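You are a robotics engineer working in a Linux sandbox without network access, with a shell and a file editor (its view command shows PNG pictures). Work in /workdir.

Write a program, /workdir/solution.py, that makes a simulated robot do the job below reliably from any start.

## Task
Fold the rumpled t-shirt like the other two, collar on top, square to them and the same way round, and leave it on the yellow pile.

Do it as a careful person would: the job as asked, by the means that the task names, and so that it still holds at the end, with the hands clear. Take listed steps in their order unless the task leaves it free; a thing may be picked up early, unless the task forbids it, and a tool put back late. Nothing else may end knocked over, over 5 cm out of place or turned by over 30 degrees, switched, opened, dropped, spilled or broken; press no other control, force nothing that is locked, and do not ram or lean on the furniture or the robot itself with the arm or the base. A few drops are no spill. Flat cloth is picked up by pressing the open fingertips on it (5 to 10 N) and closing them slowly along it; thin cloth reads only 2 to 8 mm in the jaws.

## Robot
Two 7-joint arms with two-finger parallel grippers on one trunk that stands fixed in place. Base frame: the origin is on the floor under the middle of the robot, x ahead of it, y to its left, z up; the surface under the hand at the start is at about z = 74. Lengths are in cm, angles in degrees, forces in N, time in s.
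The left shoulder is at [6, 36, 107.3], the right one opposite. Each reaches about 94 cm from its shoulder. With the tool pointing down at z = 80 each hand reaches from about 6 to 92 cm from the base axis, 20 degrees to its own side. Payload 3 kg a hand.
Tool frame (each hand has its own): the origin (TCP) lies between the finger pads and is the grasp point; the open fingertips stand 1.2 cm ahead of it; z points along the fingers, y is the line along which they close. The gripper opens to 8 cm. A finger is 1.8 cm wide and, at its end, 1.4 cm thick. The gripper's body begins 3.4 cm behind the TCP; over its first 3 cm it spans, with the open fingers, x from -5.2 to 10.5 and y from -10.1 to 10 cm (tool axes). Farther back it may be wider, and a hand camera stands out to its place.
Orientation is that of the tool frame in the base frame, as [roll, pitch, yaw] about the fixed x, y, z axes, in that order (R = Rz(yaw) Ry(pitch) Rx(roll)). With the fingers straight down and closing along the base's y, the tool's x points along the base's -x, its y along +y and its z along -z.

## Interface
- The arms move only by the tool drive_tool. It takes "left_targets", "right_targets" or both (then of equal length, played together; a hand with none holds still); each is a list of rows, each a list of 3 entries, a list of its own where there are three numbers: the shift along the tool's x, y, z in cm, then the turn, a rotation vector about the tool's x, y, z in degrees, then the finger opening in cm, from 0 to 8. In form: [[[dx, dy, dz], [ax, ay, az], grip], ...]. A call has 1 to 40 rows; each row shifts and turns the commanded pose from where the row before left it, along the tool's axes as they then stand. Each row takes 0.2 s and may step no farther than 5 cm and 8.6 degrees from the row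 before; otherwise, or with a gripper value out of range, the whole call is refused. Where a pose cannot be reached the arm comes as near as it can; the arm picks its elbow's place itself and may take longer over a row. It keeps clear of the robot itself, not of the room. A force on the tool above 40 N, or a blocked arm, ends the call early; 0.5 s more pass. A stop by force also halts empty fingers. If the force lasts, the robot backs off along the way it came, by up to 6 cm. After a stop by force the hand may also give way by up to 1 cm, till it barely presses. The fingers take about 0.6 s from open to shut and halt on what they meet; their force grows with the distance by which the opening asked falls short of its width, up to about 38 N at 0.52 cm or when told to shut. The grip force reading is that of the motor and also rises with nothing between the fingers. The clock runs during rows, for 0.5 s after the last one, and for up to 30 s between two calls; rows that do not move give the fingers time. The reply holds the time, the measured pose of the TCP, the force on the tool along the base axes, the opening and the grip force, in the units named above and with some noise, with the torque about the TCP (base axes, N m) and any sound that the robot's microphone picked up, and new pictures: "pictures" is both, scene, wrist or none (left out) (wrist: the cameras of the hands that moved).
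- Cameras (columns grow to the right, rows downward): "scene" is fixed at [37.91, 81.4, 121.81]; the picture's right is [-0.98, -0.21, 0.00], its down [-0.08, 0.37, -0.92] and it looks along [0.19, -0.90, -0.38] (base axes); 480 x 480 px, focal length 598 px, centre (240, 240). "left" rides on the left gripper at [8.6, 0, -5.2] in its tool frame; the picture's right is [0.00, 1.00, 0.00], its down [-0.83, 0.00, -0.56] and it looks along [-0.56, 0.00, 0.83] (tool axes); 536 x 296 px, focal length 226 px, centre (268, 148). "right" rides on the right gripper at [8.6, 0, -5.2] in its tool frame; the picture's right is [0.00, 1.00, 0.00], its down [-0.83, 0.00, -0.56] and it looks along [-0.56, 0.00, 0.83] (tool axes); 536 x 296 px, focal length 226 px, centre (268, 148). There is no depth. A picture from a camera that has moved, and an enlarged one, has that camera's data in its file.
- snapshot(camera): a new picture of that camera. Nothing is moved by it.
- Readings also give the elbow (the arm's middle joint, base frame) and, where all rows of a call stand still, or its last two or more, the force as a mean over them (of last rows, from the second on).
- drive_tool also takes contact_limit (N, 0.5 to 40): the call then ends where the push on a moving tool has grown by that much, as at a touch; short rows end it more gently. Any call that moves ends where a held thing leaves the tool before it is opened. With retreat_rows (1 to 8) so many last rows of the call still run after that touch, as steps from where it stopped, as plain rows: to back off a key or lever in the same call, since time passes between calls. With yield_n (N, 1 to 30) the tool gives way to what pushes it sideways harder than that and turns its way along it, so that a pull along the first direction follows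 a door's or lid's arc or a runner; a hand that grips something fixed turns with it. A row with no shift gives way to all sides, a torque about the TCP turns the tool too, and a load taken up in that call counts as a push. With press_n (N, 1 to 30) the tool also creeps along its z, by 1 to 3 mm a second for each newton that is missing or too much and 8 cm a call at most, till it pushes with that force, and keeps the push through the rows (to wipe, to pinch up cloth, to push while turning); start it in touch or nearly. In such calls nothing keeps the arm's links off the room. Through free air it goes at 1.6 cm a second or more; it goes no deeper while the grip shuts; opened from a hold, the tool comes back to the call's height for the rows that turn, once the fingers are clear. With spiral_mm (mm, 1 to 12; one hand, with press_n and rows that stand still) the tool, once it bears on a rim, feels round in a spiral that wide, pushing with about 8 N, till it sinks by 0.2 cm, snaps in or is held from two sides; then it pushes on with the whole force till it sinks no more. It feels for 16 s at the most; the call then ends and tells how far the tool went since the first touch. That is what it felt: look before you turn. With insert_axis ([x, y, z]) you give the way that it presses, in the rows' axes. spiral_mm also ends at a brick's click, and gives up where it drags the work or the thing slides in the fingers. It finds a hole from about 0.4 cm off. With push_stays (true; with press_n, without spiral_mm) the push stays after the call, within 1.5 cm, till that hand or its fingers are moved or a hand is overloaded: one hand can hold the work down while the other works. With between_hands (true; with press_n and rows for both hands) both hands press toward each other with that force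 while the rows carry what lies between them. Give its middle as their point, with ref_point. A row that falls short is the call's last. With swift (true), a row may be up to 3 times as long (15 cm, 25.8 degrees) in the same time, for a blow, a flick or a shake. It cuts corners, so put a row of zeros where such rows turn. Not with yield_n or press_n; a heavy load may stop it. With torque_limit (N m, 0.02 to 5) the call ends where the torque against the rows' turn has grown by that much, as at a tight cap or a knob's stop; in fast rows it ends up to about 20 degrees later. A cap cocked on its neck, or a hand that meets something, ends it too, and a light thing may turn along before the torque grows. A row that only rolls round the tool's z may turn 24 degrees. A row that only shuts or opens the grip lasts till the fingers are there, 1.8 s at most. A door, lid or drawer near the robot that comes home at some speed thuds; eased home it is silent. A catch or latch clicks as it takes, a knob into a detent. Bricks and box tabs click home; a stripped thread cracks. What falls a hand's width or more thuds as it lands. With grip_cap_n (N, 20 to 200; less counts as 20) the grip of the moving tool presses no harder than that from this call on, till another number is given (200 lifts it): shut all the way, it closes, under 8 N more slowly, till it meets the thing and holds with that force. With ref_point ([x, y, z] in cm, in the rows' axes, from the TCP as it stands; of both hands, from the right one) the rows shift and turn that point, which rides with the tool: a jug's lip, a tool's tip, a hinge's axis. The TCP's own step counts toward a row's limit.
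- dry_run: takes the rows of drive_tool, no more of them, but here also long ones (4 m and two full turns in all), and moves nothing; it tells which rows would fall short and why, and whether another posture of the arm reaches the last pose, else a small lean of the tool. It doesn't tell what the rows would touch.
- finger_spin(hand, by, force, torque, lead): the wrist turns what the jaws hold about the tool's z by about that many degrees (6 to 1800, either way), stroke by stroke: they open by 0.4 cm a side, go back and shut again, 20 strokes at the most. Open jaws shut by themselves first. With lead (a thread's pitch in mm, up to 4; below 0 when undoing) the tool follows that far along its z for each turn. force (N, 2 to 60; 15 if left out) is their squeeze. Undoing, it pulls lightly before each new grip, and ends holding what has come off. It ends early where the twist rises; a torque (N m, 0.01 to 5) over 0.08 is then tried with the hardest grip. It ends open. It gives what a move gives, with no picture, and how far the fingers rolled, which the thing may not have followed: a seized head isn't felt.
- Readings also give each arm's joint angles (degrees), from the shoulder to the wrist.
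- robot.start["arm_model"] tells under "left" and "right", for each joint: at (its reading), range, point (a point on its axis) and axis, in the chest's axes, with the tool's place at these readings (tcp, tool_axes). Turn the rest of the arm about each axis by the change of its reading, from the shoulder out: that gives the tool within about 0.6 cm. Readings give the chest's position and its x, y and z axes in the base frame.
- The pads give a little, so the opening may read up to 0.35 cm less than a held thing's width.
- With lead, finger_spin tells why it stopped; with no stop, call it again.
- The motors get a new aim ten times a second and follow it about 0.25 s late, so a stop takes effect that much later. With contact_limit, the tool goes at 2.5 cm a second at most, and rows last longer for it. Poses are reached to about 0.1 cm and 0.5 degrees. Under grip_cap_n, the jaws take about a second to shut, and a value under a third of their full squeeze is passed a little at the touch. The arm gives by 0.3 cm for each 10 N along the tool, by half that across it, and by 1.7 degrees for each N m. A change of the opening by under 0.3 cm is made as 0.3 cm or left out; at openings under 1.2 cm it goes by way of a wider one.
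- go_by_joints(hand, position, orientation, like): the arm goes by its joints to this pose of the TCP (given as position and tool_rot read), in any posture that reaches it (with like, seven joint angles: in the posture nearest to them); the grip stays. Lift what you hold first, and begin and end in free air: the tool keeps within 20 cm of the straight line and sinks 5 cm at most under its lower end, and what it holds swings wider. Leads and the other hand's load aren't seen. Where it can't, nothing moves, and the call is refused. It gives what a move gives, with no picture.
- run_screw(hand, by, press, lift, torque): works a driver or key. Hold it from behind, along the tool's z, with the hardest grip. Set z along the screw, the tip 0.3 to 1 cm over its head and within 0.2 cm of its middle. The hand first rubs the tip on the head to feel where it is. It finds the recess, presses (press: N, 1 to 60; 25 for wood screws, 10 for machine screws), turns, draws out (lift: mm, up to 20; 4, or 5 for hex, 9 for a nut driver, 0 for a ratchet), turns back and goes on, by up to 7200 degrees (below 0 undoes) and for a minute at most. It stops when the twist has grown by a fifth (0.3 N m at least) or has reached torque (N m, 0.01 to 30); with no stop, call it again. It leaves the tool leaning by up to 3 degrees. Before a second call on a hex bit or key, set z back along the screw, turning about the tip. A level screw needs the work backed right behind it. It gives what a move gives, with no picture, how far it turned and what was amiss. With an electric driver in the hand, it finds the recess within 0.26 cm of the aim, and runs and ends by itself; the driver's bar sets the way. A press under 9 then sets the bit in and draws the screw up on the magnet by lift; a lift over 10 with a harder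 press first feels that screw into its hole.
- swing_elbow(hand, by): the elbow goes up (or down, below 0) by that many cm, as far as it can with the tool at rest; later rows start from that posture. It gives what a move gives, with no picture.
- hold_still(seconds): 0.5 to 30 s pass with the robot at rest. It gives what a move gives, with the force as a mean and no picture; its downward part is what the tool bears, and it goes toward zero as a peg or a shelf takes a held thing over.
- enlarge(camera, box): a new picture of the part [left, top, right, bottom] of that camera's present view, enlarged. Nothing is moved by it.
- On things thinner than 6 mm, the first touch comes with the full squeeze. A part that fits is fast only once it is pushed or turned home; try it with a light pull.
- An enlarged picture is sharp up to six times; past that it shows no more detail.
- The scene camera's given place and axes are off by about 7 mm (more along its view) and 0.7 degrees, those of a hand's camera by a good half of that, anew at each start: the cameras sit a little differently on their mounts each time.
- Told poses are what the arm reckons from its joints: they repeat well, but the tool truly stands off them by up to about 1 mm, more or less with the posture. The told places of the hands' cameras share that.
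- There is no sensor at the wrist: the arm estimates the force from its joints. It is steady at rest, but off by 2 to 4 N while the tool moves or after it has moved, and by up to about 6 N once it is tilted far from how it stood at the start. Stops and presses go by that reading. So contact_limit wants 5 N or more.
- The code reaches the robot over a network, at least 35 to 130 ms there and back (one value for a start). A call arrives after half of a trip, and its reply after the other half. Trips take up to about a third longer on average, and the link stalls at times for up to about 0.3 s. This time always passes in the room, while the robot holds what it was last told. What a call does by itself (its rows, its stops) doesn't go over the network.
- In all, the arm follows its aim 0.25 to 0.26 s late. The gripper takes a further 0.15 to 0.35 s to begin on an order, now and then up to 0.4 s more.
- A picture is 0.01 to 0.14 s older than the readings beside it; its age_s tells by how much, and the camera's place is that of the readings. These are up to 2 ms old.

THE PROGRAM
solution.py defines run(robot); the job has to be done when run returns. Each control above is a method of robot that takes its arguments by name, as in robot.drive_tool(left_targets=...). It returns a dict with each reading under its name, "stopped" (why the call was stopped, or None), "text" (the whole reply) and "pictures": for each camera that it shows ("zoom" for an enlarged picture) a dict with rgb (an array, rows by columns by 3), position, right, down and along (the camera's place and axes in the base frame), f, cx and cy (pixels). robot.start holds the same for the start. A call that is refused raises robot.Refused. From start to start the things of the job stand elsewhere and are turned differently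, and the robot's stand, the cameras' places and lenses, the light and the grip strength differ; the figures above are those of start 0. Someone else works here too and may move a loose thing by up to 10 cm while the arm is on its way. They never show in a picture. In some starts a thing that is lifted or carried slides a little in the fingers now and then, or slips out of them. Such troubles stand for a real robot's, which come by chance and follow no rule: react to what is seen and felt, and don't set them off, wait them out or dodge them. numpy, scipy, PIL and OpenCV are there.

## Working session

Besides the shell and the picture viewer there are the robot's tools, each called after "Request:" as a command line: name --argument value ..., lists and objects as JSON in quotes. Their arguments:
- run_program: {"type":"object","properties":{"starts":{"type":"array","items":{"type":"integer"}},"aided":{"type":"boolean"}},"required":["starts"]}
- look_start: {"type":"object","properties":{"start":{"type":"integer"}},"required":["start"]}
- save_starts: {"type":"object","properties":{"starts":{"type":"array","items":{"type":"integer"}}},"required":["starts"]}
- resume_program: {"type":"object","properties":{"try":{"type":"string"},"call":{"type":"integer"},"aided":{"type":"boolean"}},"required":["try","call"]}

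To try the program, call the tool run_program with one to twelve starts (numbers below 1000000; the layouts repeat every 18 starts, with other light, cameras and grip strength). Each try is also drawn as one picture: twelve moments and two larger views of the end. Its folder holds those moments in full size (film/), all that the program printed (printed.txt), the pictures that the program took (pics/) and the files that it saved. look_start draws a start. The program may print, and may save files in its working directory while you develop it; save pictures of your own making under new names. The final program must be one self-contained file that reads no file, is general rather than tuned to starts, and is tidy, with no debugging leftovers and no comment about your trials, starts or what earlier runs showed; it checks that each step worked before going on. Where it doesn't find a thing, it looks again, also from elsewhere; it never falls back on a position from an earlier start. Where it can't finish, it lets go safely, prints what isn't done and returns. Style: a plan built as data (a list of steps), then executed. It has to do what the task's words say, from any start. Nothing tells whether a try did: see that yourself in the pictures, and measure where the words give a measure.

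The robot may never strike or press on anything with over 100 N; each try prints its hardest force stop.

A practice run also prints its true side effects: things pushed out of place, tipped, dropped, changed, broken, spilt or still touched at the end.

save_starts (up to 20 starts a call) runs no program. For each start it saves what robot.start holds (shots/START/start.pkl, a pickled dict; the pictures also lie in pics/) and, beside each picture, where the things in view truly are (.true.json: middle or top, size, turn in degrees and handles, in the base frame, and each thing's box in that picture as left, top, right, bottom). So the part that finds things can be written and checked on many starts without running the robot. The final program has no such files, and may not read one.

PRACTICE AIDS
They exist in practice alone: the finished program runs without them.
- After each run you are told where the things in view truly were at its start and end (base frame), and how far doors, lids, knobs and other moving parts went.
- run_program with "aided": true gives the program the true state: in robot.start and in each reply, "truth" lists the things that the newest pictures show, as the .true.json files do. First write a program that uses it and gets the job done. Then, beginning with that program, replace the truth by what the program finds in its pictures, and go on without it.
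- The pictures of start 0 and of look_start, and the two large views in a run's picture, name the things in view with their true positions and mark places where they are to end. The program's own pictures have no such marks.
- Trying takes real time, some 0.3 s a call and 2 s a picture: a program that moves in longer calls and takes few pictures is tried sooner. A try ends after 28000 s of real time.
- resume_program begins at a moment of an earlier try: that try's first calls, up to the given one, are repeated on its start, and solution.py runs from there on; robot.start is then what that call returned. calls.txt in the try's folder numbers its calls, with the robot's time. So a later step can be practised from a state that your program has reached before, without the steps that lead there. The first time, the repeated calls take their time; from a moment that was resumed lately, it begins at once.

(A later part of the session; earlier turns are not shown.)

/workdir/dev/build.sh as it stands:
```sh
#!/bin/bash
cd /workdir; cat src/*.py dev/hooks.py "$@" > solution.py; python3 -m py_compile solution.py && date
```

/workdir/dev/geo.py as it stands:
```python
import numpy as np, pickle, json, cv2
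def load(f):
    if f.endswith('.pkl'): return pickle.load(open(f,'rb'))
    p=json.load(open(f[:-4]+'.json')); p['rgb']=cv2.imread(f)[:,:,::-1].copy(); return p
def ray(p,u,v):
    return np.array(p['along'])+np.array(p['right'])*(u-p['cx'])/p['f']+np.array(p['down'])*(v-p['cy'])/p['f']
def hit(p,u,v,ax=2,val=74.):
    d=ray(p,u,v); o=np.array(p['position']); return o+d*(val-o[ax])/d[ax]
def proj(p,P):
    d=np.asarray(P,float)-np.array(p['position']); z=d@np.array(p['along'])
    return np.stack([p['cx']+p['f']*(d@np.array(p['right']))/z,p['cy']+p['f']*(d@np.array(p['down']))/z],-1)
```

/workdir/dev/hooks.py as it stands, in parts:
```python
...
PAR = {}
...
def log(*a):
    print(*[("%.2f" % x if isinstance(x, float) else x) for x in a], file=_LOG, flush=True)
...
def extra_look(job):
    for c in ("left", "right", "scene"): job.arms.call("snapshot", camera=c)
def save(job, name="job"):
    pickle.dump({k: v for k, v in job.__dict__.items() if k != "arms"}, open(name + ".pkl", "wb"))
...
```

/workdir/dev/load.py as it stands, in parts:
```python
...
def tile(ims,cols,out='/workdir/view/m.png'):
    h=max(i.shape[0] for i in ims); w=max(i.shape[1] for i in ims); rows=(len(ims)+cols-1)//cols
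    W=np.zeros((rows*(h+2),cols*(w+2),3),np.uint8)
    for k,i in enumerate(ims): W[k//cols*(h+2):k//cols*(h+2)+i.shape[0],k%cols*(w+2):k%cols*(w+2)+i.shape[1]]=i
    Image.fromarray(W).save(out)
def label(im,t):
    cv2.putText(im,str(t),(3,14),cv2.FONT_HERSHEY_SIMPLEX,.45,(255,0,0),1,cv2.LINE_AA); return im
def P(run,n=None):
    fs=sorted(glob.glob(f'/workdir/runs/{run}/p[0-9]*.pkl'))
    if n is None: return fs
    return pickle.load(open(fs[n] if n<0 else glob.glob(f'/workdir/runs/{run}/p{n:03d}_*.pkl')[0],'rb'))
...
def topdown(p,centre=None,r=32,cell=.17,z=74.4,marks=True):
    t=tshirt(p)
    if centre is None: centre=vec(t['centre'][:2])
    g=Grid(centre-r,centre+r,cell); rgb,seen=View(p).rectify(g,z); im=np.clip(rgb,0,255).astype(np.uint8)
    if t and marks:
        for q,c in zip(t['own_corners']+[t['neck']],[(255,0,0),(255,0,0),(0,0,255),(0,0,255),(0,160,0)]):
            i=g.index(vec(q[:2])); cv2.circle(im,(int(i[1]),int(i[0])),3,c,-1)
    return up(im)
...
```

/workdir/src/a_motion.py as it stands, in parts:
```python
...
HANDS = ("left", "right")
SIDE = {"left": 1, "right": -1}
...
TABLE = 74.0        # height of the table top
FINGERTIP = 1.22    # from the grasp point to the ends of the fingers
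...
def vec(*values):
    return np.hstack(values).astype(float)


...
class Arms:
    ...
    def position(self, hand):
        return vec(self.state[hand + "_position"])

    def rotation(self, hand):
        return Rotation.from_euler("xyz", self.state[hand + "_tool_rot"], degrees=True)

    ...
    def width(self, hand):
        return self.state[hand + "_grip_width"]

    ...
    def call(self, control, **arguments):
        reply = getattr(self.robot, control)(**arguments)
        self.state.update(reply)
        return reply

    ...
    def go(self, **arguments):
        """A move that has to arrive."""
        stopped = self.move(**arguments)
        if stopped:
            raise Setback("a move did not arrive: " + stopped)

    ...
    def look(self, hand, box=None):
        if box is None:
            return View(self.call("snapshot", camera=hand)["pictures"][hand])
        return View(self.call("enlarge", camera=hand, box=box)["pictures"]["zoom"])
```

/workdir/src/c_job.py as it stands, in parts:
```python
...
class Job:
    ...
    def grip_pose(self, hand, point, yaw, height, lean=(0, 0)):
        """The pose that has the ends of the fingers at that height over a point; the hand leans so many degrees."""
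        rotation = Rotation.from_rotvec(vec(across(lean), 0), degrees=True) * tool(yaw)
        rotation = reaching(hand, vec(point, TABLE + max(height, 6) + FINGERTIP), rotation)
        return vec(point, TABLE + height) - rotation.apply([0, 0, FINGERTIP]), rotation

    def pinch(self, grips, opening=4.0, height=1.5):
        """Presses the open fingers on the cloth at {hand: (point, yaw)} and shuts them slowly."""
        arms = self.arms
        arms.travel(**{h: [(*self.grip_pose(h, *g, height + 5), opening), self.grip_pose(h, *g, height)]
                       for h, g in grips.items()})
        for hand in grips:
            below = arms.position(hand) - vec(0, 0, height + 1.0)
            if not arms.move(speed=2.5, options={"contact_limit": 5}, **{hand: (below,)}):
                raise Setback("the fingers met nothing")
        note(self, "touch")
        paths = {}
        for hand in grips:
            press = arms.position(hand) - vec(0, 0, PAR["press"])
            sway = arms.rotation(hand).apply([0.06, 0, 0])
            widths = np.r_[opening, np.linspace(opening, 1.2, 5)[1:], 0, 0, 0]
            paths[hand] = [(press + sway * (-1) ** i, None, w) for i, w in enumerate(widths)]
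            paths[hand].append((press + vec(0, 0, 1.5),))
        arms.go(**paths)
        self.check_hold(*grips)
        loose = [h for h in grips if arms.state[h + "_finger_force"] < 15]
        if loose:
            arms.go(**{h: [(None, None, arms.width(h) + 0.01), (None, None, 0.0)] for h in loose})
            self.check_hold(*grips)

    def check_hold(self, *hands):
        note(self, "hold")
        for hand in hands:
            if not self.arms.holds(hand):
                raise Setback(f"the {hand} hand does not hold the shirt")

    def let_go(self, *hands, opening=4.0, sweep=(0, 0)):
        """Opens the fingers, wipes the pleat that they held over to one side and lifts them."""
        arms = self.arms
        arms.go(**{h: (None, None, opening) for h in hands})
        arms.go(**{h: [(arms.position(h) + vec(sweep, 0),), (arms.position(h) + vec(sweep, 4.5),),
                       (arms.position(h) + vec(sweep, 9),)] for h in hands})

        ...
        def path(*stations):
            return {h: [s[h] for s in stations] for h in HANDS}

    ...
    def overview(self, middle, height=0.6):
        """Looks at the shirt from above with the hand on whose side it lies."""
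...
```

Request:
run_program --starts '[0,1,2,4,6,8,9,10,11,14,15,16]' --aided true

```text
start 0: the program ran to its end; ended at 58 s after 36 calls; force stops 0; side effects: none; picture: runs/011_start0/film.png
truly, at the start (base frame, cm): yellow pile top [52.2, -29.4, 78.0], turned -122.0 degrees; yellow t-shirt middle [70.3, 33.3, 76.2], its own corners (two of the hem, then the upper outer ends) [[75.0, 36.3, 74.3], [69.9, 32.7, 74.2], [66.2, 39.0, 74.1], [76.2, 22.5, 74.2]], the middle of its top edge [66.2, 29.2, 74.2], 22% lying open; yellow pile middle [51.5, -29.6, 77.1], turned -121.0 degrees; folded yellow t-shirt middle [52.4, -29.3, 75.0], turned -123.0 degrees
truly, at the end (base frame, cm): yellow pile top [52.2, -29.4, 78.0], turned -122.0 degrees; yellow t-shirt middle [61.8, 7.2, 74.9], its own corners (two of the hem, then the upper outer ends) [[63.8, -16.8, 75.1], [54.5, -9.8, 74.3], [49.4, 14.3, 74.1], [51.6, 13.4, 74.9]], the middle of its top edge [67.7, 25.2, 74.4], 45% lying open; yellow pile middle [51.5, -29.6, 77.1], turned -121.0 degrees; folded yellow t-shirt middle [52.4, -29.3, 75.0], turned -123.0 degrees
Setback('no holds')
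536

start 1: the program ran to its end; ended at 86 s after 49 calls; force stops 0; side effects: none; picture: runs/011_start1/film.png
truly, at the start (base frame, cm): yellow pile top [55.3, -21.4, 78.0], turned -63.0 degrees; yellow t-shirt middle [68.4, 38.2, 76.2], its own corners (two of the hem, then the upper outer ends) [[72.7, 41.8, 74.3], [68.1, 37.6, 74.2], [63.6, 43.4, 74.1], [75.5, 28.2, 74.2]], the middle of its top edge [64.8, 33.7, 74.2], 22% lying open; yellow pile middle [55.0, -22.1, 77.1], turned -61.0 degrees; folded yellow t-shirt middle [55.7, -21.6, 75.0], turned -64.0 degrees
truly, at the end (base frame, cm): yellow pile top [55.3, -21.4, 78.0], turned -63.0 degrees; yellow t-shirt middle [56.7, 15.2, 74.9], its own corners (two of the hem, then the upper outer ends) [[49.8, 9.7, 74.1], [61.8, -3.2, 78.2], [56.2, 24.2, 74.7], [34.0, 21.8, 74.3]], the middle of its top edge [57.9, 31.9, 74.2], 57% lying open; yellow pile middle [55.0, -22.1, 77.1], turned -61.0 degrees; folded yellow t-shirt middle [55.7, -21.6, 75.0], turned -64.0 degrees
Setback('no holds')
686

start 2: the program ran to its end; ended at 85 s after 50 calls; force stops 0; side effects: none; picture: runs/011_start2/film.png
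truly, at the start (base frame, cm): yellow pile top [64.1, -37.7, 78.0], turned -59.0 degrees; yellow t-shirt middle [70.8, 23.4, 76.2], its own corners (two of the hem, then the upper outer ends) [[75.8, 25.9, 74.3], [70.4, 22.8, 74.2], [67.3, 29.5, 74.1], [75.6, 12.1, 74.2]], the middle of its top edge [66.3, 19.8, 74.2], 22% lying open; yellow pile middle [64.0, -38.4, 77.1], turned -57.0 degrees; folded yellow t-shirt middle [64.5, -37.8, 75.0], turned -60.0 degrees
truly, at the end (base frame, cm): yellow pile top [64.1, -37.7, 78.0], turned -59.0 degrees; yellow t-shirt middle [58.7, -0.6, 74.8], its own corners (two of the hem, then the upper outer ends) [[55.9, -3.1, 74.2], [63.6, -19.3, 74.9], [61.7, 13.7, 75.0], [35.0, 2.4, 74.9]], the middle of its top edge [56.2, 16.8, 74.2], 59% lying open; yellow pile middle [64.0, -38.4, 77.1], turned -57.0 degrees; folded yellow t-shirt middle [64.5, -37.8, 75.0], turned -60.0 degrees
Setback('no holds')
664

start 4: the program ran to its end; ended at 83 s after 49 calls; force stops 0; side effects: none; picture: runs/011_start4/film.png
truly, at the start (base frame, cm): yellow pile top [60.9, -35.6, 78.0], turned -63.0 degrees; yellow t-shirt middle [74.3, 27.3, 76.2], its own corners (two of the hem, then the upper outer ends) [[79.3, 29.7, 74.3], [73.9, 26.7, 74.2], [70.9, 33.5, 74.1], [78.9, 15.9, 74.1]], the middle of its top edge [69.8, 23.8, 74.2], 22% lying open; yellow pile middle [60.7, -36.2, 77.1], turned -62.0 degrees; folded yellow t-shirt middle [61.3, -35.7, 75.0], turned -64.0 degrees
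truly, at the end (base frame, cm): yellow pile top [60.9, -35.6, 78.0], turned -63.0 degrees; yellow t-shirt middle [62.9, -0.2, 74.9], its own corners (two of the hem, then the upper outer ends) [[56.9, -4.4, 74.2], [68.7, -15.8, 77.2], [62.7, 10.6, 75.1], [39.4, 5.2, 74.1]], the middle of its top edge [62.7, 17.6, 74.2], 58% lying open; yellow pile middle [60.7, -36.2, 77.1], turned -62.0 degrees; folded yellow t-shirt middle [61.3, -35.7, 75.0], turned -64.0 degrees
Setback('no holds')
665

start 6: the program ran to its end; ended at 56 s after 41 calls; force stops 1, the hardest at 40 N; side effects: smock is still touched; picture: runs/011_start6/film.png
truly, at the start (base frame, cm): yellow pile top [58.0, -18.0, 78.0], turned -107.0 degrees; yellow t-shirt middle [73.0, 36.0, 76.2], its own corners (two of the hem, then the upper outer ends) [[78.3, 37.9, 74.3], [72.6, 35.5, 74.2], [70.3, 42.5, 74.1], [76.3, 24.2, 74.1]], the middle of its top edge [68.1, 33.0, 74.2], 22% lying open; yellow pile middle [57.4, -18.3, 77.1], turned -106.0 degrees; folded yellow t-shirt middle [58.4, -18.2, 75.0], turned -109.0 degrees
truly, at the end (base frame, cm): yellow pile top [58.0, -18.0, 78.0], turned -107.0 degrees; yellow t-shirt middle [58.9, 23.4, 74.7], its own corners (two of the hem, then the upper outer ends) [[44.7, 14.5, 75.0], [66.7, -2.5, 74.8], [42.9, 17.5, 74.6], [56.6, 45.5, 74.1]], the middle of its top edge [55.1, 39.0, 74.2], 52% lying open; folded yellow t-shirt middle [58.4, -18.2, 75.0], turned -109.0 degrees; yellow pile middle [57.4, -18.3, 77.1], turned -106.0 degrees
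Setback('a move did not arrive: stopped in row 3 (right hand): the force on the tool passed its limit at 40 N (the readings are from after the stop); the commanded pose is now the measured one')
481

start 8: the program ran to its end; ended at 47 s after 35 calls; force stops 0; side effects: none; picture: runs/011_start8/film.png
truly, at the start (base frame, cm): yellow pile top [63.7, -21.2, 78.0], turned -82.0 degrees; yellow t-shirt middle [78.3, 34.7, 76.2], its own corners (two of the hem, then the upper outer ends) [[82.3, 38.6, 74.3], [78.1, 34.1, 74.2], [73.2, 39.6, 74.1], [86.2, 25.3, 74.2]], the middle of its top edge [75.1, 29.9, 74.2], 22% lying open; yellow pile middle [63.2, -21.7, 77.1], turned -80.0 degrees; folded yellow t-shirt middle [64.3, -20.5, 75.0], turned -83.0 degrees
truly, at the end (base frame, cm): yellow pile top [63.7, -21.2, 78.0], turned -82.0 degrees; yellow t-shirt middle [71.7, 14.9, 74.8], its own corners (two of the hem, then the upper outer ends) [[76.1, -11.2, 75.1], [64.1, 2.8, 74.5], [69.7, 34.0, 74.5], [52.5, 13.2, 74.9]], the middle of its top edge [70.6, 32.1, 75.3], 49% lying open; yellow pile middle [63.2, -21.7, 77.1], turned -80.0 degrees; folded yellow t-shirt middle [64.3, -20.5, 75.0], turned -83.0 degrees
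Setback('no holds')
466

start 9: the program ran to its end; ended at 57 s after 37 calls; force stops 0; side effects: none; picture: runs/011_start9/film.png
truly, at the start (base frame, cm): yellow pile top [66.2, -30.8, 78.0], turned -87.0 degrees; yellow t-shirt middle [76.0, 33.2, 76.2], its own corners (two of the hem, then the upper outer ends) [[81.3, 34.8, 74.3], [75.5, 32.7, 74.2], [73.6, 39.8, 74.1], [78.7, 21.2, 74.2]], the middle of its top edge [70.9, 30.3, 74.2], 22% lying open; yellow pile middle [65.7, -31.3, 77.1], turned -85.0 degrees; folded yellow t-shirt middle [66.9, -30.6, 75.0], turned -88.0 degrees
truly, at the end (base frame, cm): yellow pile top [66.2, -30.8, 78.0], turned -87.0 degrees; yellow t-shirt middle [69.8, 4.6, 74.9], its own corners (two of the hem, then the upper outer ends) [[54.2, -7.7, 75.1], [80.8, -20.8, 74.2], [60.3, -0.2, 75.1], [61.1, 25.7, 74.3]], the middle of its top edge [69.4, 20.3, 74.2], 56% lying open; yellow pile middle [65.7, -31.3, 77.1], turned -85.0 degrees; folded yellow t-shirt middle [66.9, -30.6, 75.0], turned -88.0 degrees
Setback('no holds')
514

start 10: the program ran to its end; ended at 60 s after 41 calls; force stops 1, the hardest at 40 N; side effects: smock is still touched; picture: runs/011_start10/film.png
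truly, at the start (base frame, cm): yellow pile top [58.1, -43.1, 78.0], turned -87.0 degrees; yellow t-shirt middle [67.7, 16.2, 76.2], its own corners (two of the hem, then the upper outer ends) [[73.3, 16.5, 74.3], [67.1, 15.9, 74.2], [67.0, 23.2, 74.1], [67.4, 3.9, 74.2]], the middle of its top edge [62.1, 14.7, 74.2], 22% lying open; yellow pile middle [57.6, -43.6, 77.1], turned -86.0 degrees; folded yellow t-shirt middle [58.9, -43.0, 75.0], turned -89.0 degrees
truly, at the end (base frame, cm): yellow t-shirt middle [56.3, -0.5, 74.7], its own corners (two of the hem, then the upper outer ends) [[46.1, -4.9, 75.5], [66.8, -24.1, 75.2], [43.5, -10.4, 74.1], [64.7, 25.1, 75.8]], the middle of its top edge [45.3, 12.2, 74.2], 60% lying open
Setback('a move did not arrive: stopped in row 4 (right hand): the force on the tool passed its limit at 40 N (the readings are from after the stop); the commanded pose is now the measured one')
589

start 11: the program ran to its end; ended at 81 s after 49 calls; force stops 0; side effects: none; picture: runs/011_start11/film.png
truly, at the start (base frame, cm): yellow pile top [67.1, -28.4, 78.0], turned -70.0 degrees; yellow t-shirt middle [81.7, 33.6, 76.2], its own corners (two of the hem, then the upper outer ends) [[86.7, 36.0, 74.3], [81.3, 33.0, 74.2], [78.3, 39.8, 74.1], [86.3, 22.2, 74.1]], the middle of its top edge [77.2, 30.0, 74.2], 22% lying open; yellow pile middle [66.8, -29.0, 77.1], turned -68.0 degrees; folded yellow t-shirt middle [67.6, -28.1, 75.0], turned -71.0 degrees
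truly, at the end (base frame, cm): yellow pile top [67.1, -28.4, 78.0], turned -70.0 degrees; yellow t-shirt middle [69.8, 10.7, 75.0], its own corners (two of the hem, then the upper outer ends) [[68.2, 0.7, 75.2], [80.7, -8.7, 76.5], [71.8, 21.3, 75.2], [46.7, 19.2, 74.5]], the middle of its top edge [71.1, 29.1, 74.2], 61% lying open; yellow pile middle [66.8, -29.0, 77.1], turned -68.0 degrees; folded yellow t-shirt middle [67.6, -28.1, 75.0], turned -71.0 degrees
Setback('no holds')
599

start 14: the program ran to its end; ended at 57 s after 37 calls; force stops 0; side effects: none; picture: runs/011_start14/film.png
truly, at the start (base frame, cm): yellow pile top [48.3, -18.0, 78.0], turned -70.0 degrees; yellow t-shirt middle [64.1, 38.1, 76.2], its own corners (two of the hem, then the upper outer ends) [[68.9, 40.9, 74.3], [63.8, 37.5, 74.2], [60.2, 44.0, 74.1], [69.6, 27.1, 74.1]], the middle of its top edge [59.9, 34.2, 74.2], 22% lying open; yellow pile middle [48.0, -18.6, 77.1], turned -69.0 degrees; folded yellow t-shirt middle [48.8, -17.8, 75.0], turned -72.0 degrees
truly, at the end (base frame, cm): yellow pile top [48.3, -18.0, 78.0], turned -70.0 degrees; yellow t-shirt middle [54.0, 19.6, 74.7], its own corners (two of the hem, then the upper outer ends) [[41.4, 7.3, 75.1], [60.9, -6.7, 75.3], [39.9, 15.4, 74.1], [47.1, 40.5, 74.3]], the middle of its top edge [53.8, 37.0, 74.2], 55% lying open; yellow pile middle [48.0, -18.6, 77.1], turned -69.0 degrees; folded yellow t-shirt middle [48.8, -17.8, 75.0], turned -72.0 degrees
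Setback('no holds')
474

start 15: the program ran to its end; ended at 79 s after 48 calls; force stops 0; side effects: none; picture: runs/011_start15/film.png
truly, at the start (base frame, cm): yellow pile top [66.1, -33.2, 78.0], turned -99.0 degrees; yellow t-shirt middle [81.4, 20.5, 76.2], its own corners (two of the hem, then the upper outer ends) [[86.7, 22.1, 74.3], [80.9, 20.0, 74.2], [78.9, 27.1, 74.1], [84.2, 8.5, 74.1]], the middle of its top edge [76.3, 17.6, 74.2], 22% lying open; yellow pile middle [65.5, -33.6, 77.1], turned -98.0 degrees; folded yellow t-shirt middle [66.5, -34.0, 75.0], turned -100.0 degrees
truly, at the end (base frame, cm): yellow pile top [66.1, -33.2, 78.0], turned -99.0 degrees; yellow t-shirt middle [70.2, 2.7, 74.7], its own corners (two of the hem, then the upper outer ends) [[74.2, -17.8, 75.4], [61.4, -20.8, 75.0], [47.2, 11.8, 74.8], [72.1, 13.9, 75.1]], the middle of its top edge [70.8, 22.0, 74.2], 71% lying open; yellow pile middle [65.5, -33.6, 77.1], turned -98.0 degrees; folded yellow t-shirt middle [66.5, -34.0, 75.0], turned -100.0 degrees
Setback('no holds')
690

start 16: the program ran to its end; ended at 72 s after 50 calls; force stops 0; side effects: none; picture: runs/011_start16/film.png
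truly, at the start (base frame, cm): yellow pile top [48.8, -39.9, 78.0], turned -68.0 degrees; yellow t-shirt middle [64.3, 25.8, 76.2], its own corners (two of the hem, then the upper outer ends) [[69.8, 26.7, 74.3], [63.7, 25.3, 74.2], [62.8, 32.6, 74.1], [65.5, 13.5, 74.2]], the middle of its top edge [58.9, 23.6, 74.2], 22% lying open; yellow pile middle [48.5, -40.6, 77.1], turned -67.0 degrees; folded yellow t-shirt middle [49.2, -39.8, 75.0], turned -70.0 degrees
truly, at the end (base frame, cm): yellow pile top [48.8, -39.9, 78.0], turned -68.0 degrees; yellow t-shirt middle [61.2, 4.0, 75.1], its own corners (two of the hem, then the upper outer ends) [[60.0, 3.3, 76.8], [62.9, -17.8, 74.2], [62.5, 13.3, 75.9], [49.8, 19.3, 74.6]], the middle of its top edge [53.8, 18.0, 75.1], 38% lying open; yellow pile middle [48.5, -40.6, 77.1], turned -67.0 degrees; folded yellow t-shirt middle [49.2, -39.8, 75.0], turned -70.0 degrees
  return _methods._mean(a, axis=axis, dtype=dtype,
  ret = ret.dtype.type(ret / rcount)
Setback('no holds')
596
```

```bash
cd /workdir && cat > dev/shapes.py <<'E'
exec(open('/workdir/dev/load.py').read())
# every overview (#n of a SHAPE / measured line) of a run, top-down
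run=sys.argv[1]; cell=float(sys.argv[2]) if len(sys.argv)>2 else .25; cols=int(sys.argv[3]) if len(sys.argv)>3 else 6
ims=[]
for d in sorted(glob.glob(f'/workdir/runs/{run}_*'),key=lambda d:int(d.split('start')[1])):
    r=os.path.basename(d)
    for l in open(d+'/log.txt'):
        m=re.match(r'(SHAPE|SHOW) #(\d+) ?(\S*)',l)
        if m:
            p=P(r,int(m[2])); ims.append(label(topdown(p,cell=cell,r=30),'s%s #%s %s'%(r.split('start')[1],m[2],m[3])))
tile(ims,cols)
E
python3 dev/shapes.py 011; for s in 0 1 2 4 6 8 9 10 11 14 15 16; do echo "== $s"; grep -E "^\{|length|SHAPE" runs/011_start$s/log.txt | sed -e "s/'//g" | cut -c1-90; done; grep -v TRUE runs/011_start1/log.txt | cut -c1-170 | head -50
```

```text
== 0
{press: 0.2, hem_inset: 1.0, sleeves: [(37, 14), (33.5, 18.2), (30.3, 22)], integrated: Tr
length 36.00
length 47.75
SHAPE #33 0.61 crease -0.11 -0.04 up None
== 1
{press: 0.2, hem_inset: 1.0, sleeves: [(30.3, 22), (33.5, 18.2), (37, 14)], integrated: Tr
length 37.00
length 48.50
SHAPE #34 0.80 crease -44.24 4.14 up None
SHAPE #46 0.55 crease -165.94 4.61 up True
== 2
{press: 0.2, hem_inset: 1.0, sleeves: [(30.3, 22), (33.5, 18.2), (37, 14)], integrated: Tr
length 37.50
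length 45.50
SHAPE #34 0.92 crease 36.61 -1.47 up None
SHAPE #47 0.61 crease -145.16 4.13 up True
== 4
{press: 0.2, hem_inset: 1.0, sleeves: [(30.3, 22), (33.5, 18.2), (37, 14)], integrated: Tr
length 35.75
length 49.75
SHAPE #33 0.94 crease 46.19 -4.57 up None
SHAPE #46 0.63 crease -148.34 4.24 up True
== 6
{press: 0.2, hem_inset: 2.0, sleeves: [(30.3, 22), (33.5, 18.2), (37, 14)], integrated: Tr
length 35.00
length 49.50
SHAPE #34 0.84 crease 38.17 -0.70 up None
== 8
{press: 0.2, hem_inset: 2.0, sleeves: [(37, 14), (33.5, 18.2), (30.3, 22)], integrated: Tr
length 31.00
length 48.00
SHAPE #32 0.60 crease -37.25 2.19 up None
== 9
{press: 0.2, hem_inset: 2.0, sleeves: [(37, 14), (33.5, 18.2), (30.3, 22)], integrated: Tr
length 34.50
length 46.00
SHAPE #34 0.78 crease -178.18 0.41 up None
== 10
{press: 0.2, hem_inset: 2.0, sleeves: [(33.5, 18.2), (37, 14), (30.3, 22)], integrated: Tr
length 37.25
length 49.50
SHAPE #34 0.79 crease 44.12 -3.69 up None
== 11
{press: 0.2, hem_inset: 2.0, sleeves: [(37, 14), (33.5, 18.2), (30.3, 22)], integrated: Tr
length 35.25
length 47.50
SHAPE #34 0.92 crease -46.61 4.97 up None
SHAPE #46 0.45 crease -134.90 4.39 up True
== 14
{press: 0.2, hem_inset: 2.0, sleeves: [(33.5, 18.2), (37, 14), (30.3, 22)], integrated: Tr
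length 35.75
length 47.75
SHAPE #34 0.93 crease 36.27 0.91 up None
== 15
{press: 0.2, hem_inset: 1.0, sleeves: [(37, 14), (33.5, 18.2), (30.3, 22)], integrated: Tr
length 28.75
length 46.25
SHAPE #32 0.67 crease -35.96 2.36 up None
SHAPE #45 0.56 crease -180.00 4.36 up True
== 16
{press: 0.2, hem_inset: 1.0, sleeves: [(30.3, 22), (33.5, 18.2), (37, 14)], integrated: Tr
length 35.75
length 45.75
SHAPE #34 0.93 crease 34.93 0.10 up None
SHAPE #47 0.44 crease -180.00 -0.07 up False
{'press': 0.2, 'hem_inset': 1.0, 'sleeves': [(30.3, 22), (33.5, 18.2), (37, 14)], 'integrated': True, 'loss': 1.0, 'lean': 16.0, 'sweep': 2.5, 'half_end': 1, 'carry_end':
survey 30.40 -76.60 54.20 (array([ 54.8, -22.2]), array([18.4, 21.8]), array([0.9, 0.5])) [np.float64(0.9324845426294931), np.float64(0.7641868216640224)] [68.1 38.1] (np
   touch #7 t 8.70 l [62.08, 36.98, 76.6] Fz2.2 w4.0 g0.0 r [41.77, -26.79, 106.03] Fz-1.3 w7.99 g0.0
   hold #8 t 11.20 l [61.96, 37.01, 77.75] Fz0.9 w0.35 g42.9 r [41.79, -26.78, 106.02] Fz-1.7 w7.99 g0.1
   hold #10 t 14.70 l [46.15, 14.3, 127.08] Fz-1.6 w0.31 g43.0 r [41.97, -29.76, 97.98] Fz-0.3 w7.99 g0.0
length 37.00
   hold #12 t 18.50 l [45.96, 37.38, 87.51] Fz0.4 w0.31 g43.1 r [46.09, 0.12, 94.17] Fz-0.1 w7.99 g0.0
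tip [48.9  4.4] [-0.2  1. ]
   touch #15 t 21.90 l [46.0, 37.3, 87.55] Fz-0.4 w0.31 g43.3 r [48.27, 7.04, 75.64] Fz2.3 w4.0 g0.0
   hold #16 t 24.30 l [46.01, 37.31, 87.54] Fz-0.3 w0.31 g43.5 r [48.17, 7.06, 76.75] Fz0.0 w0.36 g9.1
   hold #17 t 25.70 l [46.0, 37.3, 87.55] Fz-0.3 w0.31 g43.3 r [48.18, 7.05, 76.83] Fz-0.9 w0.27 g42.9
   hold #21 t 32.90 l [42.05, 46.22, 98.08] Fz-0.5 w7.99 g0.1 r [46.21, 2.29, 127.08] Fz-0.5 w0.27 g43.0
length 48.50
   hold #23 t 35.80 l [45.89, 16.25, 93.92] Fz-0.1 w7.99 g0.1 r [45.83, -20.91, 99.01] Fz1.0 w0.27 g42.7
tip [37.5 12.7] [ 0.4 -0.9]
   touch #26 t 38.70 l [38.83, 10.21, 75.55] Fz1.0 w4.0 g0.0 r [45.74, -20.84, 99.03] Fz-0.2 w0.27 g43.3
   hold #27 t 41.10 l [38.82, 10.28, 76.72] Fz-2.5 w0.38 g11.9 r [45.78, -20.86, 99.01] Fz-0.7 w0.27 g42.6
   hold #28 t 42.30 l [38.84, 10.27, 76.73] Fz-2.4 w0.34 g43.0 r [45.76, -20.85, 99.02] Fz-0.6 w0.27 g42.5
   hold #29 t 45.00 l [39.75, 37.7, 109.01] Fz-2.0 w0.34 g43.3 r [39.97, -6.77, 109.0] Fz0.3 w0.27 g42.8
   hold #30 t 47.90 l [66.39, 37.75, 76.43] Fz-1.0 w0.34 g42.6 r [66.3, -6.98, 76.41] Fz1.3 w0.27 g43.2
SHAPE #34 0.80 crease -44.24 4.14 up None
choice ({'left': (array([41.7,  5. ]), -42.81476081202342), 'right': (array([66.8, -7. ]), 137.18523918797658)}, {'left': array([30.3, 22. ]), 'right': array([ 3.7, 13.8]
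   touch #37 t 59.80 l [41.77, 4.92, 75.64] Fz1.4 w4.0 g0.1 r [66.78, -7.05, 75.52] Fz1.0 w3.98 g0.7
   hold #38 t 62.70 l [41.77, 4.92, 76.89] Fz-0.9 w0.45 g42.9 r [66.71, -7.05, 76.72] Fz0.1 w0.43 g42.8
   hold #39 t 66.10 l [25.04, 24.54, 125.51] Fz-0.4 w0.43 g42.8 r [25.23, -2.09, 117.35] Fz1.4 w0.43 g42.9
   hold #41 t 70.90 l [76.65, 24.61, 77.85] Fz0.0 w0.43 g42.6 r [68.4, -2.07, 77.89] Fz-0.4 w0.43 g43.0
   hold #42 t 74.30 l [56.66, 24.59, 77.23] Fz-0.9 w0.43 g43.1 r [64.91, -1.99, 77.15] Fz0.2 w0.43 g42.9
print 17.96 of 166.48
SHAPE #46 0.55 crease -165.94 4.61 up True
choice None
Traceback (most recent call last):
  File "solution.py", line 846, in run
    if choice is None or i == 2: raise Setback("no holds")
                                 ^^^^^^^^^^^^^^^^^^^^^^^^^
<run_path>.Setback: no holds
```

View /workdir/view/m.png

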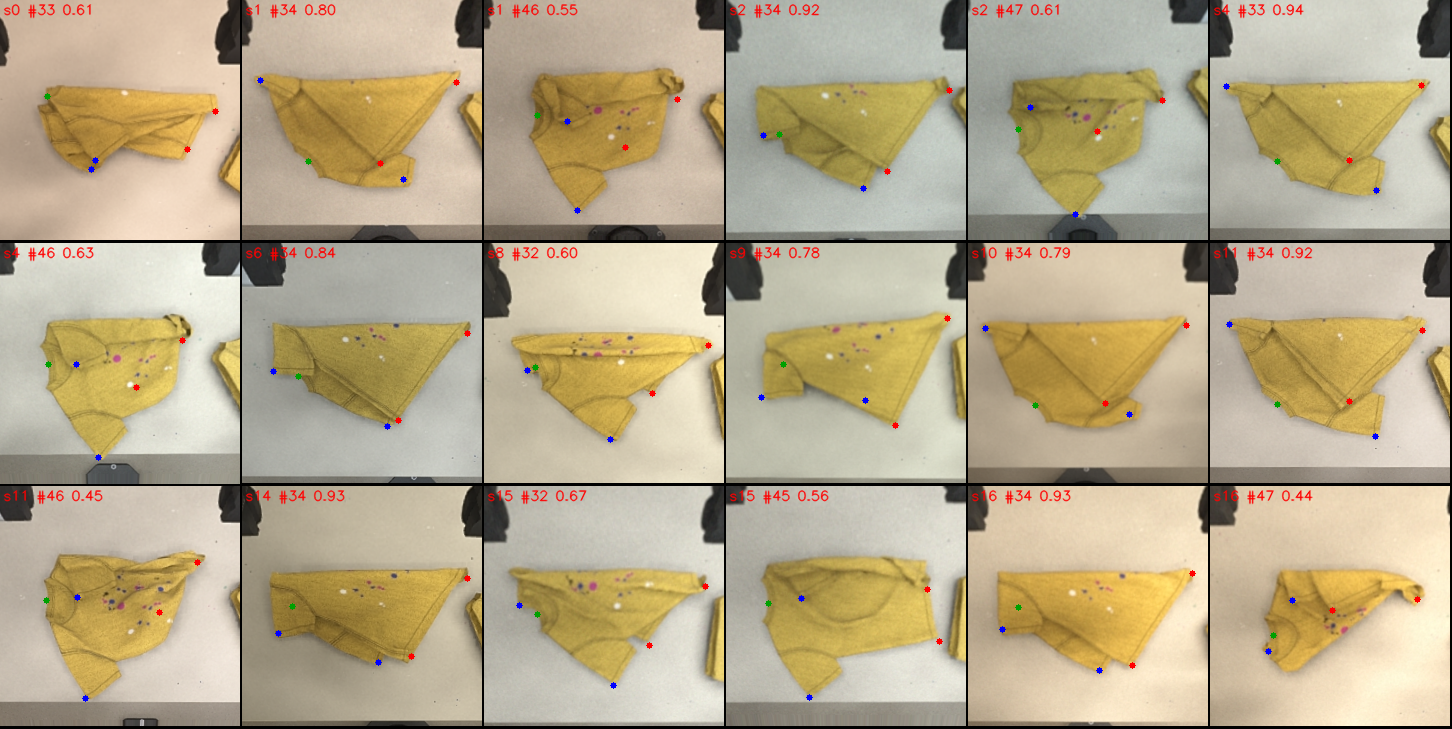

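```bash
cd /workdir && cat > /tmp/a.py <<'E'
exec(open('/workdir/dev/load.py').read())
ims=[];sc=[]
for s,n in ((1,46),(2,47),(4,46),(11,46),(15,45),(16,47)):
    r='011_start%d'%s
    ims.append(label(topdown(P(r,n),cell=.11,r=26),r))
    f=[f for f in P(r) if 'scene' in f][0]; p=pickle.load(open(f,'rb')); sc.append(label(np.ascontiguousarray(p['rgb']),r))
tile(ims,3); tile(sc,3,'/workdir/view/m2.png')
E
python3 /tmp/a.py; grep -v TRUE runs/011_start6/log.txt | cut -c1-220 | tail -22 | head -8;  grep -v TRUE runs/011_start10/log.txt | cut -c1-220 | tail -22 | head -8
```

```text
   hold #27 t 36.00 l [47.38, 12.59, 76.83] Fz0.4 w0.38 g9.7 r [45.81, -18.13, 99.98] Fz0.1 w0.21 g32.3
   hold #28 t 37.40 l [47.37, 12.6, 76.88] Fz1.0 w0.35 g32.0 r [45.81, -18.12, 99.99] Fz0.0 w0.21 g32.2
   hold #29 t 40.20 l [40.13, 41.36, 108.95] Fz0.0 w0.35 g32.0 r [39.98, -3.98, 108.97] Fz-1.1 w0.21 g32.5
   hold #30 t 43.00 l [66.05, 41.55, 76.7] Fz2.5 w0.35 g31.7 r [65.96, -4.09, 76.6] Fz0.2 w0.24 g32.2
SHAPE #34 0.84 crease 38.17 -0.70 up None
choice ({'left': (array([48.4, 26.2]), -52.450762761958856), 'right': (array([67.6, -1.8]), 127.54923723804114)}, {'left': array([ 37., -14.]), 'right': array([  3.1, -15.8])}, array([ 0., -1.]))
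   touch #37 t 54.30 l [48.18, 26.26, 75.58] Fz1.1 w3.95 g0.1 r [67.6, -1.82, 75.25] Fz0.5 w3.99 g0.1
   !! #38 ['stopped in row 3 (right hand): the force on the tool passed its limit at 40 N (the readings are from after the stop); the commanded pose is now the measured one']
   hold #27 t 39.10 l [40.24, 1.54, 76.81] Fz0.1 w0.43 g8.3 r [46.16, -28.86, 100.02] Fz1.5 w0.39 g28.3
   hold #28 t 40.30 l [40.27, 1.53, 76.81] Fz0.5 w0.35 g27.5 r [46.15, -28.86, 100.02] Fz1.5 w0.39 g28.0
   hold #29 t 43.60 l [40.02, 22.66, 109.05] Fz-2.5 w0.35 g28.2 r [40.07, -22.86, 108.94] Fz1.0 w0.39 g27.8
   hold #30 t 46.40 l [65.45, 22.74, 76.46] Fz0.0 w0.35 g27.5 r [65.44, -22.78, 76.49] Fz2.8 w0.39 g27.9
SHAPE #34 0.79 crease 44.12 -3.69 up None
choice ({'left': (array([42. , -3.9]), -44.300423345107816), 'right': (array([ 66.6, -22.8]), 135.69957665489218)}, {'left': array([ 33.5, -18.2]), 'right': array([  2.7, -14.6])}, array([ 0., -1.]))
   touch #37 t 58.10 l [41.76, -3.82, 75.61] Fz0.2 w3.98 g0.1 r [66.69, -22.85, 75.3] Fz0.5 w3.98 g0.0
   !! #38 ['stopped in row 4 (right hand): the force on the tool passed its limit at 40 N (the readings are from after the stop); the commanded pose is now the measured one']
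```

View /workdir/view/m.png

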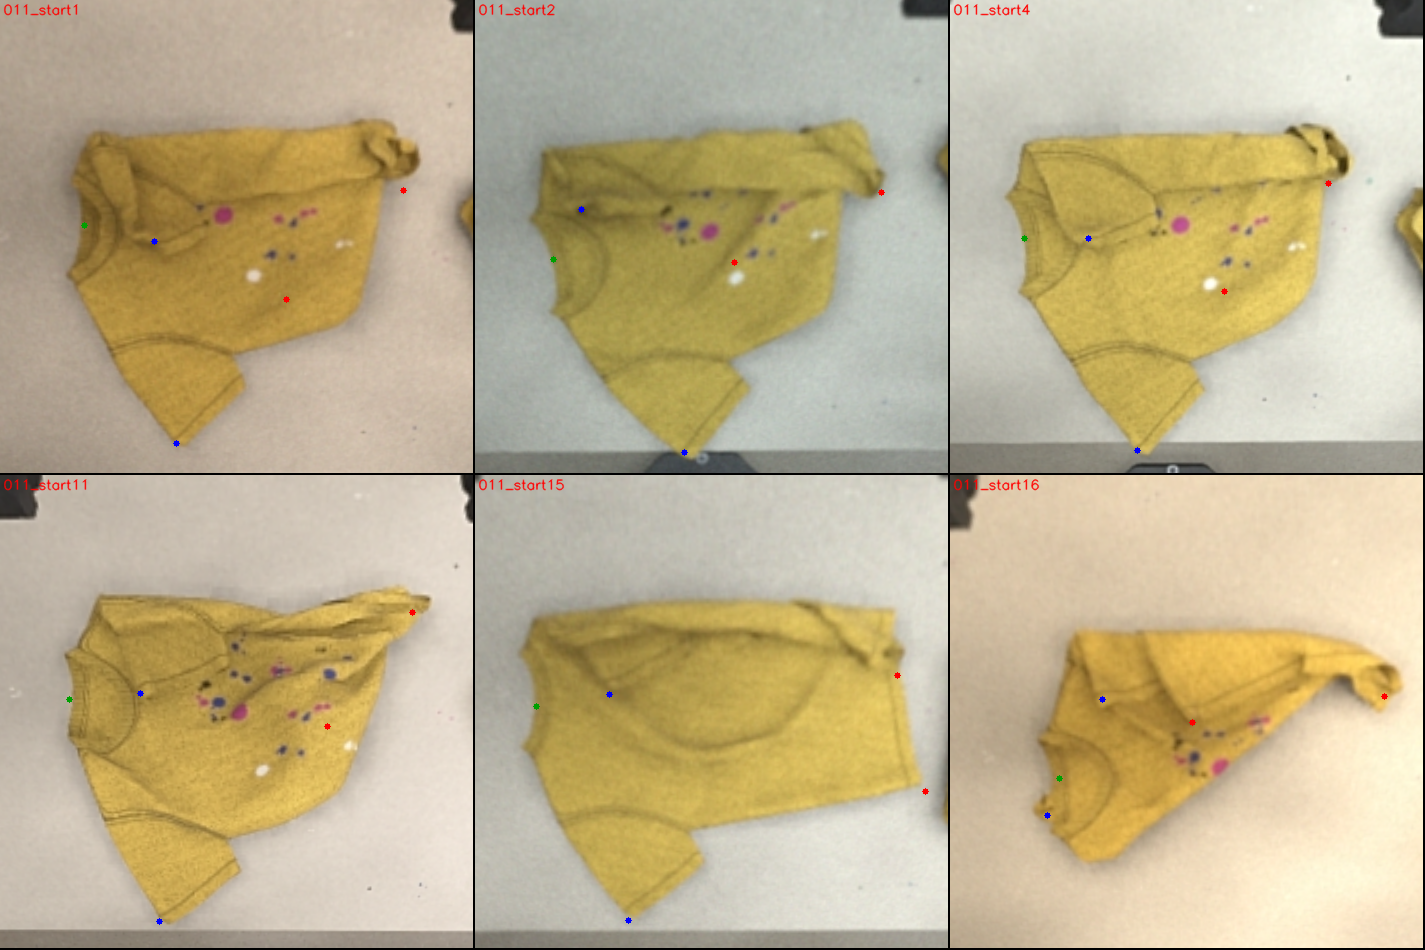

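View /workdir/view/m2.png

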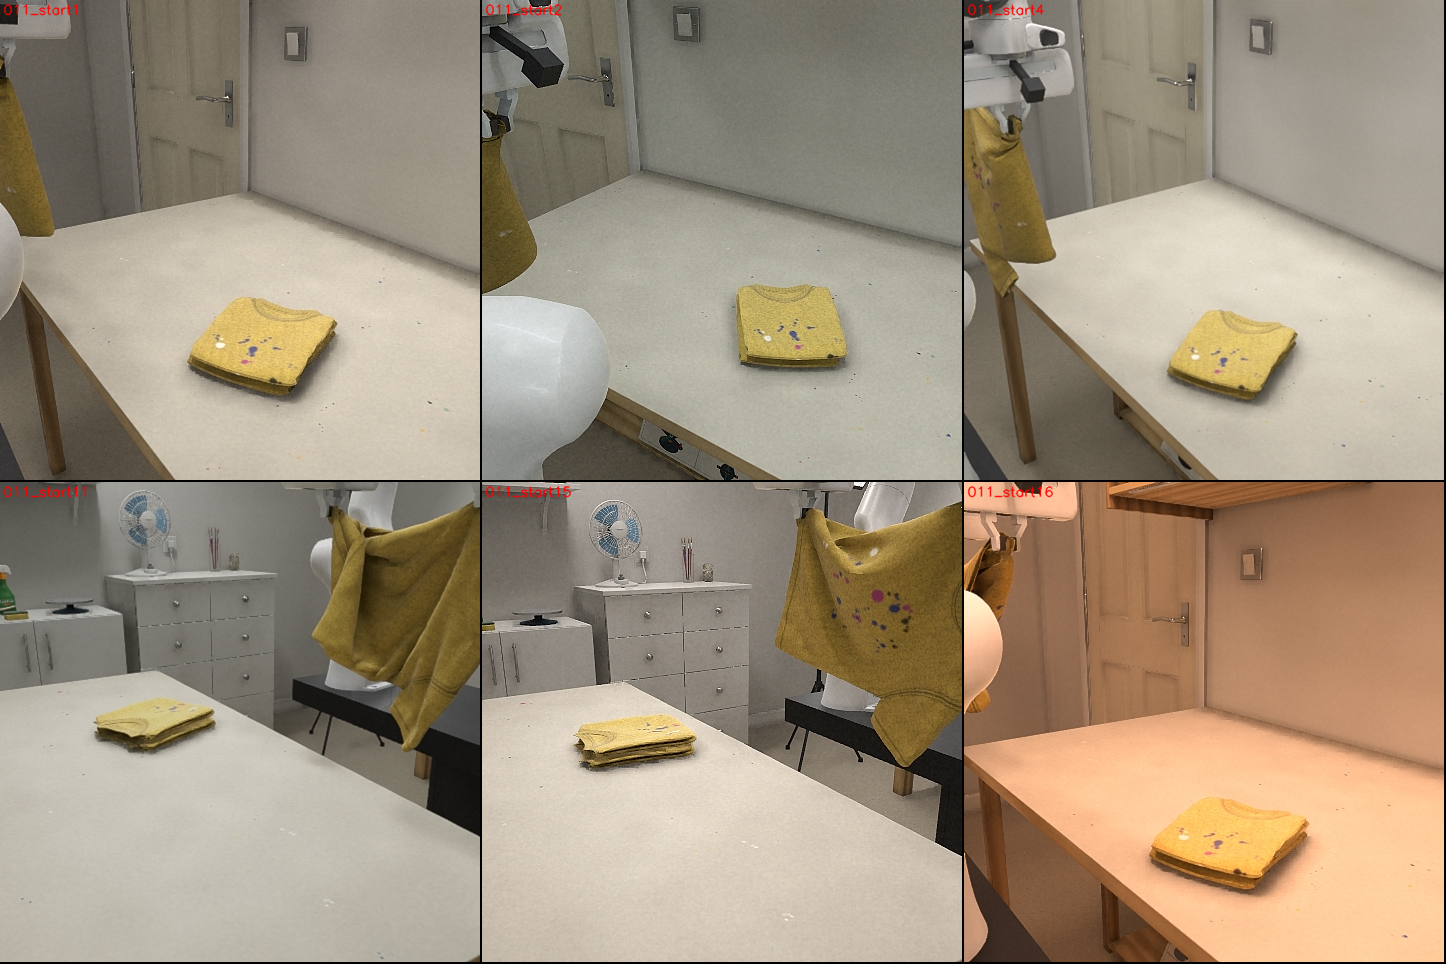

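```bash
cd /workdir
tail -3 runs/009_start0/calls.txt; python3 - <<'E'
s=open('/workdir/src/c_job.py').read()
s=s.replace('''            press = arms.position(hand) - vec(0, 0, PAR["press"])
''','''            clear = arms.position(hand)[2] + arms.rotation(hand).apply([0, 0, FINGERTIP])[2] - TABLE
            press = arms.position(hand) - vec(0, 0, min(PAR["press"], clear - 0.14))
''')
open('/workdir/src/c_job.py','w').write(s)
E
cat > dev/r.py <<'E'
def resume(robot, run):
    job = Job(robot); job.__dict__.update(pickle.load(open(f'/workdir/runs/{run}/job.pkl','rb')))
    return job
def show(job, tag="", middle=None):
    out = job.overview(job.middle if middle is None else middle); log("SHOW #%d" % _N[0], tag); return out
def peek(job, hand, tag=""):
    job.arms.look(hand); log("PEEK #%d" % _N[0], tag)
E
cat > dev/e6.py <<'E'
def run(robot):
    PAR.update(press=0.2)
    job = resume(robot, '007_start0'); a = job.arms
    try:
        grips = {'left': (vec(44.7, 19.0), -90), 'right': (vec(45.2, -10.0), 90)}
        job.pinch(grips)
        for h in HANDS: peek(job, h)
        def both(x, z, span, yc=12): return {h: job.grip_pose(h, vec(x, yc + SIDE[h]*span/2), -90*SIDE[h], z) for h in HANDS}
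        def path(*s): return {h: [q[h] for q in s] for h in HANDS}
        a.go(speed=35.0, spin=70.0, **path(both(42, 22, 28, 6), both(27, 45, 27)))
        for span in (27, 29, 30.5, 32):
            a.go(**both(27, 45, span)); a.call('hold_still', seconds=0.5)
            log(span, a.state['left_force'], a.state['right_force'], a.width('left'), a.width('right'), a.position('left')[1]-a.position('right')[1])
            if a.state['right_force'][1] - a.state['left_force'][1] > 12: break
        for h in HANDS: peek(job, h)
        a.go(**path(both(27, 42, 29.5), both(29, 37, 29.5), both(66, 5, 29.5), both(73, 2.0, 29.5)))
        job.check_hold(*HANDS)
        for h in HANDS: peek(job, h)
        job.let_go(*HANDS, sweep=(2.5, 0))
        job.middle = vec(54, 12); show(job); save(job)
    except Exception as e:
        log(traceback.format_exc()); extra_look(job)
    print(open('log.txt').read()[-2500:])
E
dev/build.sh dev/r.py dev/e6.py
```

```text
57 73.8 s drive_tool
58 76.8 s drive_tool
59 76.9 s snapshot
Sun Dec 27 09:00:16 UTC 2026
```

Request:
resume_program --try "009_start0" --call 59 --aided true

```text
start 0: the program ran to its end; ended at 108 s after 24 calls; force stops 0; side effects: none; picture: runs/012_start0/film.png
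truly, at the start (base frame, cm): yellow pile top [52.2, -29.4, 78.0], turned -122.0 degrees; yellow t-shirt middle [70.3, 33.3, 76.2], its own corners (two of the hem, then the upper outer ends) [[75.0, 36.3, 74.3], [69.9, 32.7, 74.2], [66.2, 39.0, 74.1], [76.2, 22.5, 74.2]], the middle of its top edge [66.2, 29.2, 74.2], 22% lying open; yellow pile middle [51.5, -29.6, 77.1], turned -121.0 degrees; folded yellow t-shirt middle [52.4, -29.3, 75.0], turned -123.0 degrees
truly, at the end (base frame, cm): yellow pile top [52.2, -29.4, 78.0], turned -122.0 degrees; yellow t-shirt middle [53.7, 11.7, 74.3], its own corners (two of the hem, then the upper outer ends) [[74.7, 28.4, 75.1], [76.7, -1.9, 75.6], [44.6, -11.9, 75.0], [38.8, 26.8, 74.9]], the middle of its top edge [33.5, 11.0, 74.2], 96% lying open; yellow pile middle [51.5, -29.6, 77.1], turned -121.0 degrees; folded yellow t-shirt middle [52.4, -29.3, 75.0], turned -123.0 degrees
   touch #3 t 82.60 l [44.4, 18.82, 75.53] Fz0.9 w4.0 g0.3 r [45.02, -10.0, 75.51] Fz3.2 w4.0 g0.2
   hold #4 t 85.80 l [44.39, 18.83, 76.81] Fz0.0 w0.25 g38.3 r [45.19, -9.98, 76.8] Fz-0.1 w0.34 g37.8
   TRUE #5 [[44.3, 20.2, 75.5], [45.0, -11.2, 75.8], [71.6, -14.3, 75.1], [76.5, 22.0, 75.8]] neck [64.2, 8.2, 74.8] open 0.64 top 78.10
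PEEK #5 
   TRUE #6 [[44.3, 20.2, 75.5], [45.0, -11.2, 75.8], [71.6, -14.3, 75.1], [76.5, 22.0, 75.8]] neck [64.2, 8.2, 74.8] open 0.64 top 78.10
PEEK #6 
27 [0.5, -0.3, -0.2] [-0.4, -1.3, 0.1] 0.25 0.34 26.96
29 [0.1, -1.5, -1.1] [-0.7, 0.6, 0.3] 0.25 0.34 29.08
30.50 [1.1, -3.0, 0.3] [-0.7, 1.1, 0.2] 0.25 0.34 30.45
32 [0.3, -5.3, 0.1] [-1.4, 5.2, 0.1] 0.25 0.34 31.86
   TRUE #16 [[26.9, 29.3, 119.0], [26.9, -5.1, 119.2], [24.3, -5.5, 86.9], [25.9, 27.4, 83.8]] neck [25.7, 11.2, 78.6] open 0.11 top 120.60
PEEK #16 
   TRUE #17 [[26.9, 29.3, 119.0], [26.9, -5.1, 119.2], [24.4, -5.5, 86.9], [26.0, 27.4, 83.8]] neck [25.7, 11.2, 78.6] open 0.11 top 120.60
PEEK #17 
   hold #18 t 102.00 l [73.0, 27.13, 77.28] Fz0.9 w0.25 g38.4 r [72.84, -2.88, 77.21] Fz-0.5 w0.34 g37.5
   TRUE #19 [[72.9, 28.5, 76.0], [72.7, -4.0, 76.2], [44.0, -11.9, 75.0], [38.8, 26.8, 74.9]] neck [33.5, 11.1, 74.2] open 0.90 top 77.60
PEEK #19 
   TRUE #20 [[72.9, 28.4, 76.0], [72.7, -4.0, 76.2], [44.0, -11.9, 75.0], [38.8, 26.8, 74.9]] neck [33.5, 11.1, 74.2] open 0.90 top 77.60
PEEK #20 
   TRUE #24 [[74.7, 28.4, 75.1], [76.7, -1.9, 75.6], [44.6, -11.9, 75.0], [38.8, 26.8, 74.9]] neck [33.5, 11.0, 74.2] open 0.96 top 76.10
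SHOW #24
```

```bash
cd /workdir && cat > dev/peeks.py <<'E'
exec(open('/workdir/dev/load.py').read())
r=sys.argv[1]; ims=[]
for l in open(f'/workdir/runs/{r}/log.txt'):
    m=re.match(r'(SHAPE|SHOW|PEEK) #(\d+) ?(.*)',l)
    if m:
        p=P(r,int(m[2]))
        if m[1]=='PEEK': im=np.ascontiguousarray(p['rgb'][:,68:468]) if p['rgb'].shape[1]>500 else cv2.resize(p['rgb'],(400,400))
        else:
            rad=float(sys.argv[3]) if len(sys.argv)>3 else 28; im=topdown(p,cell=rad/200,r=rad)
        ims.append(label(im,'#%s %s'%(m[2],m[3][:40])))
tile(ims,int(sys.argv[2]) if len(sys.argv)>2 else 4)
E
python3 dev/peeks.py 012_start0
```

```text
(no output)
```

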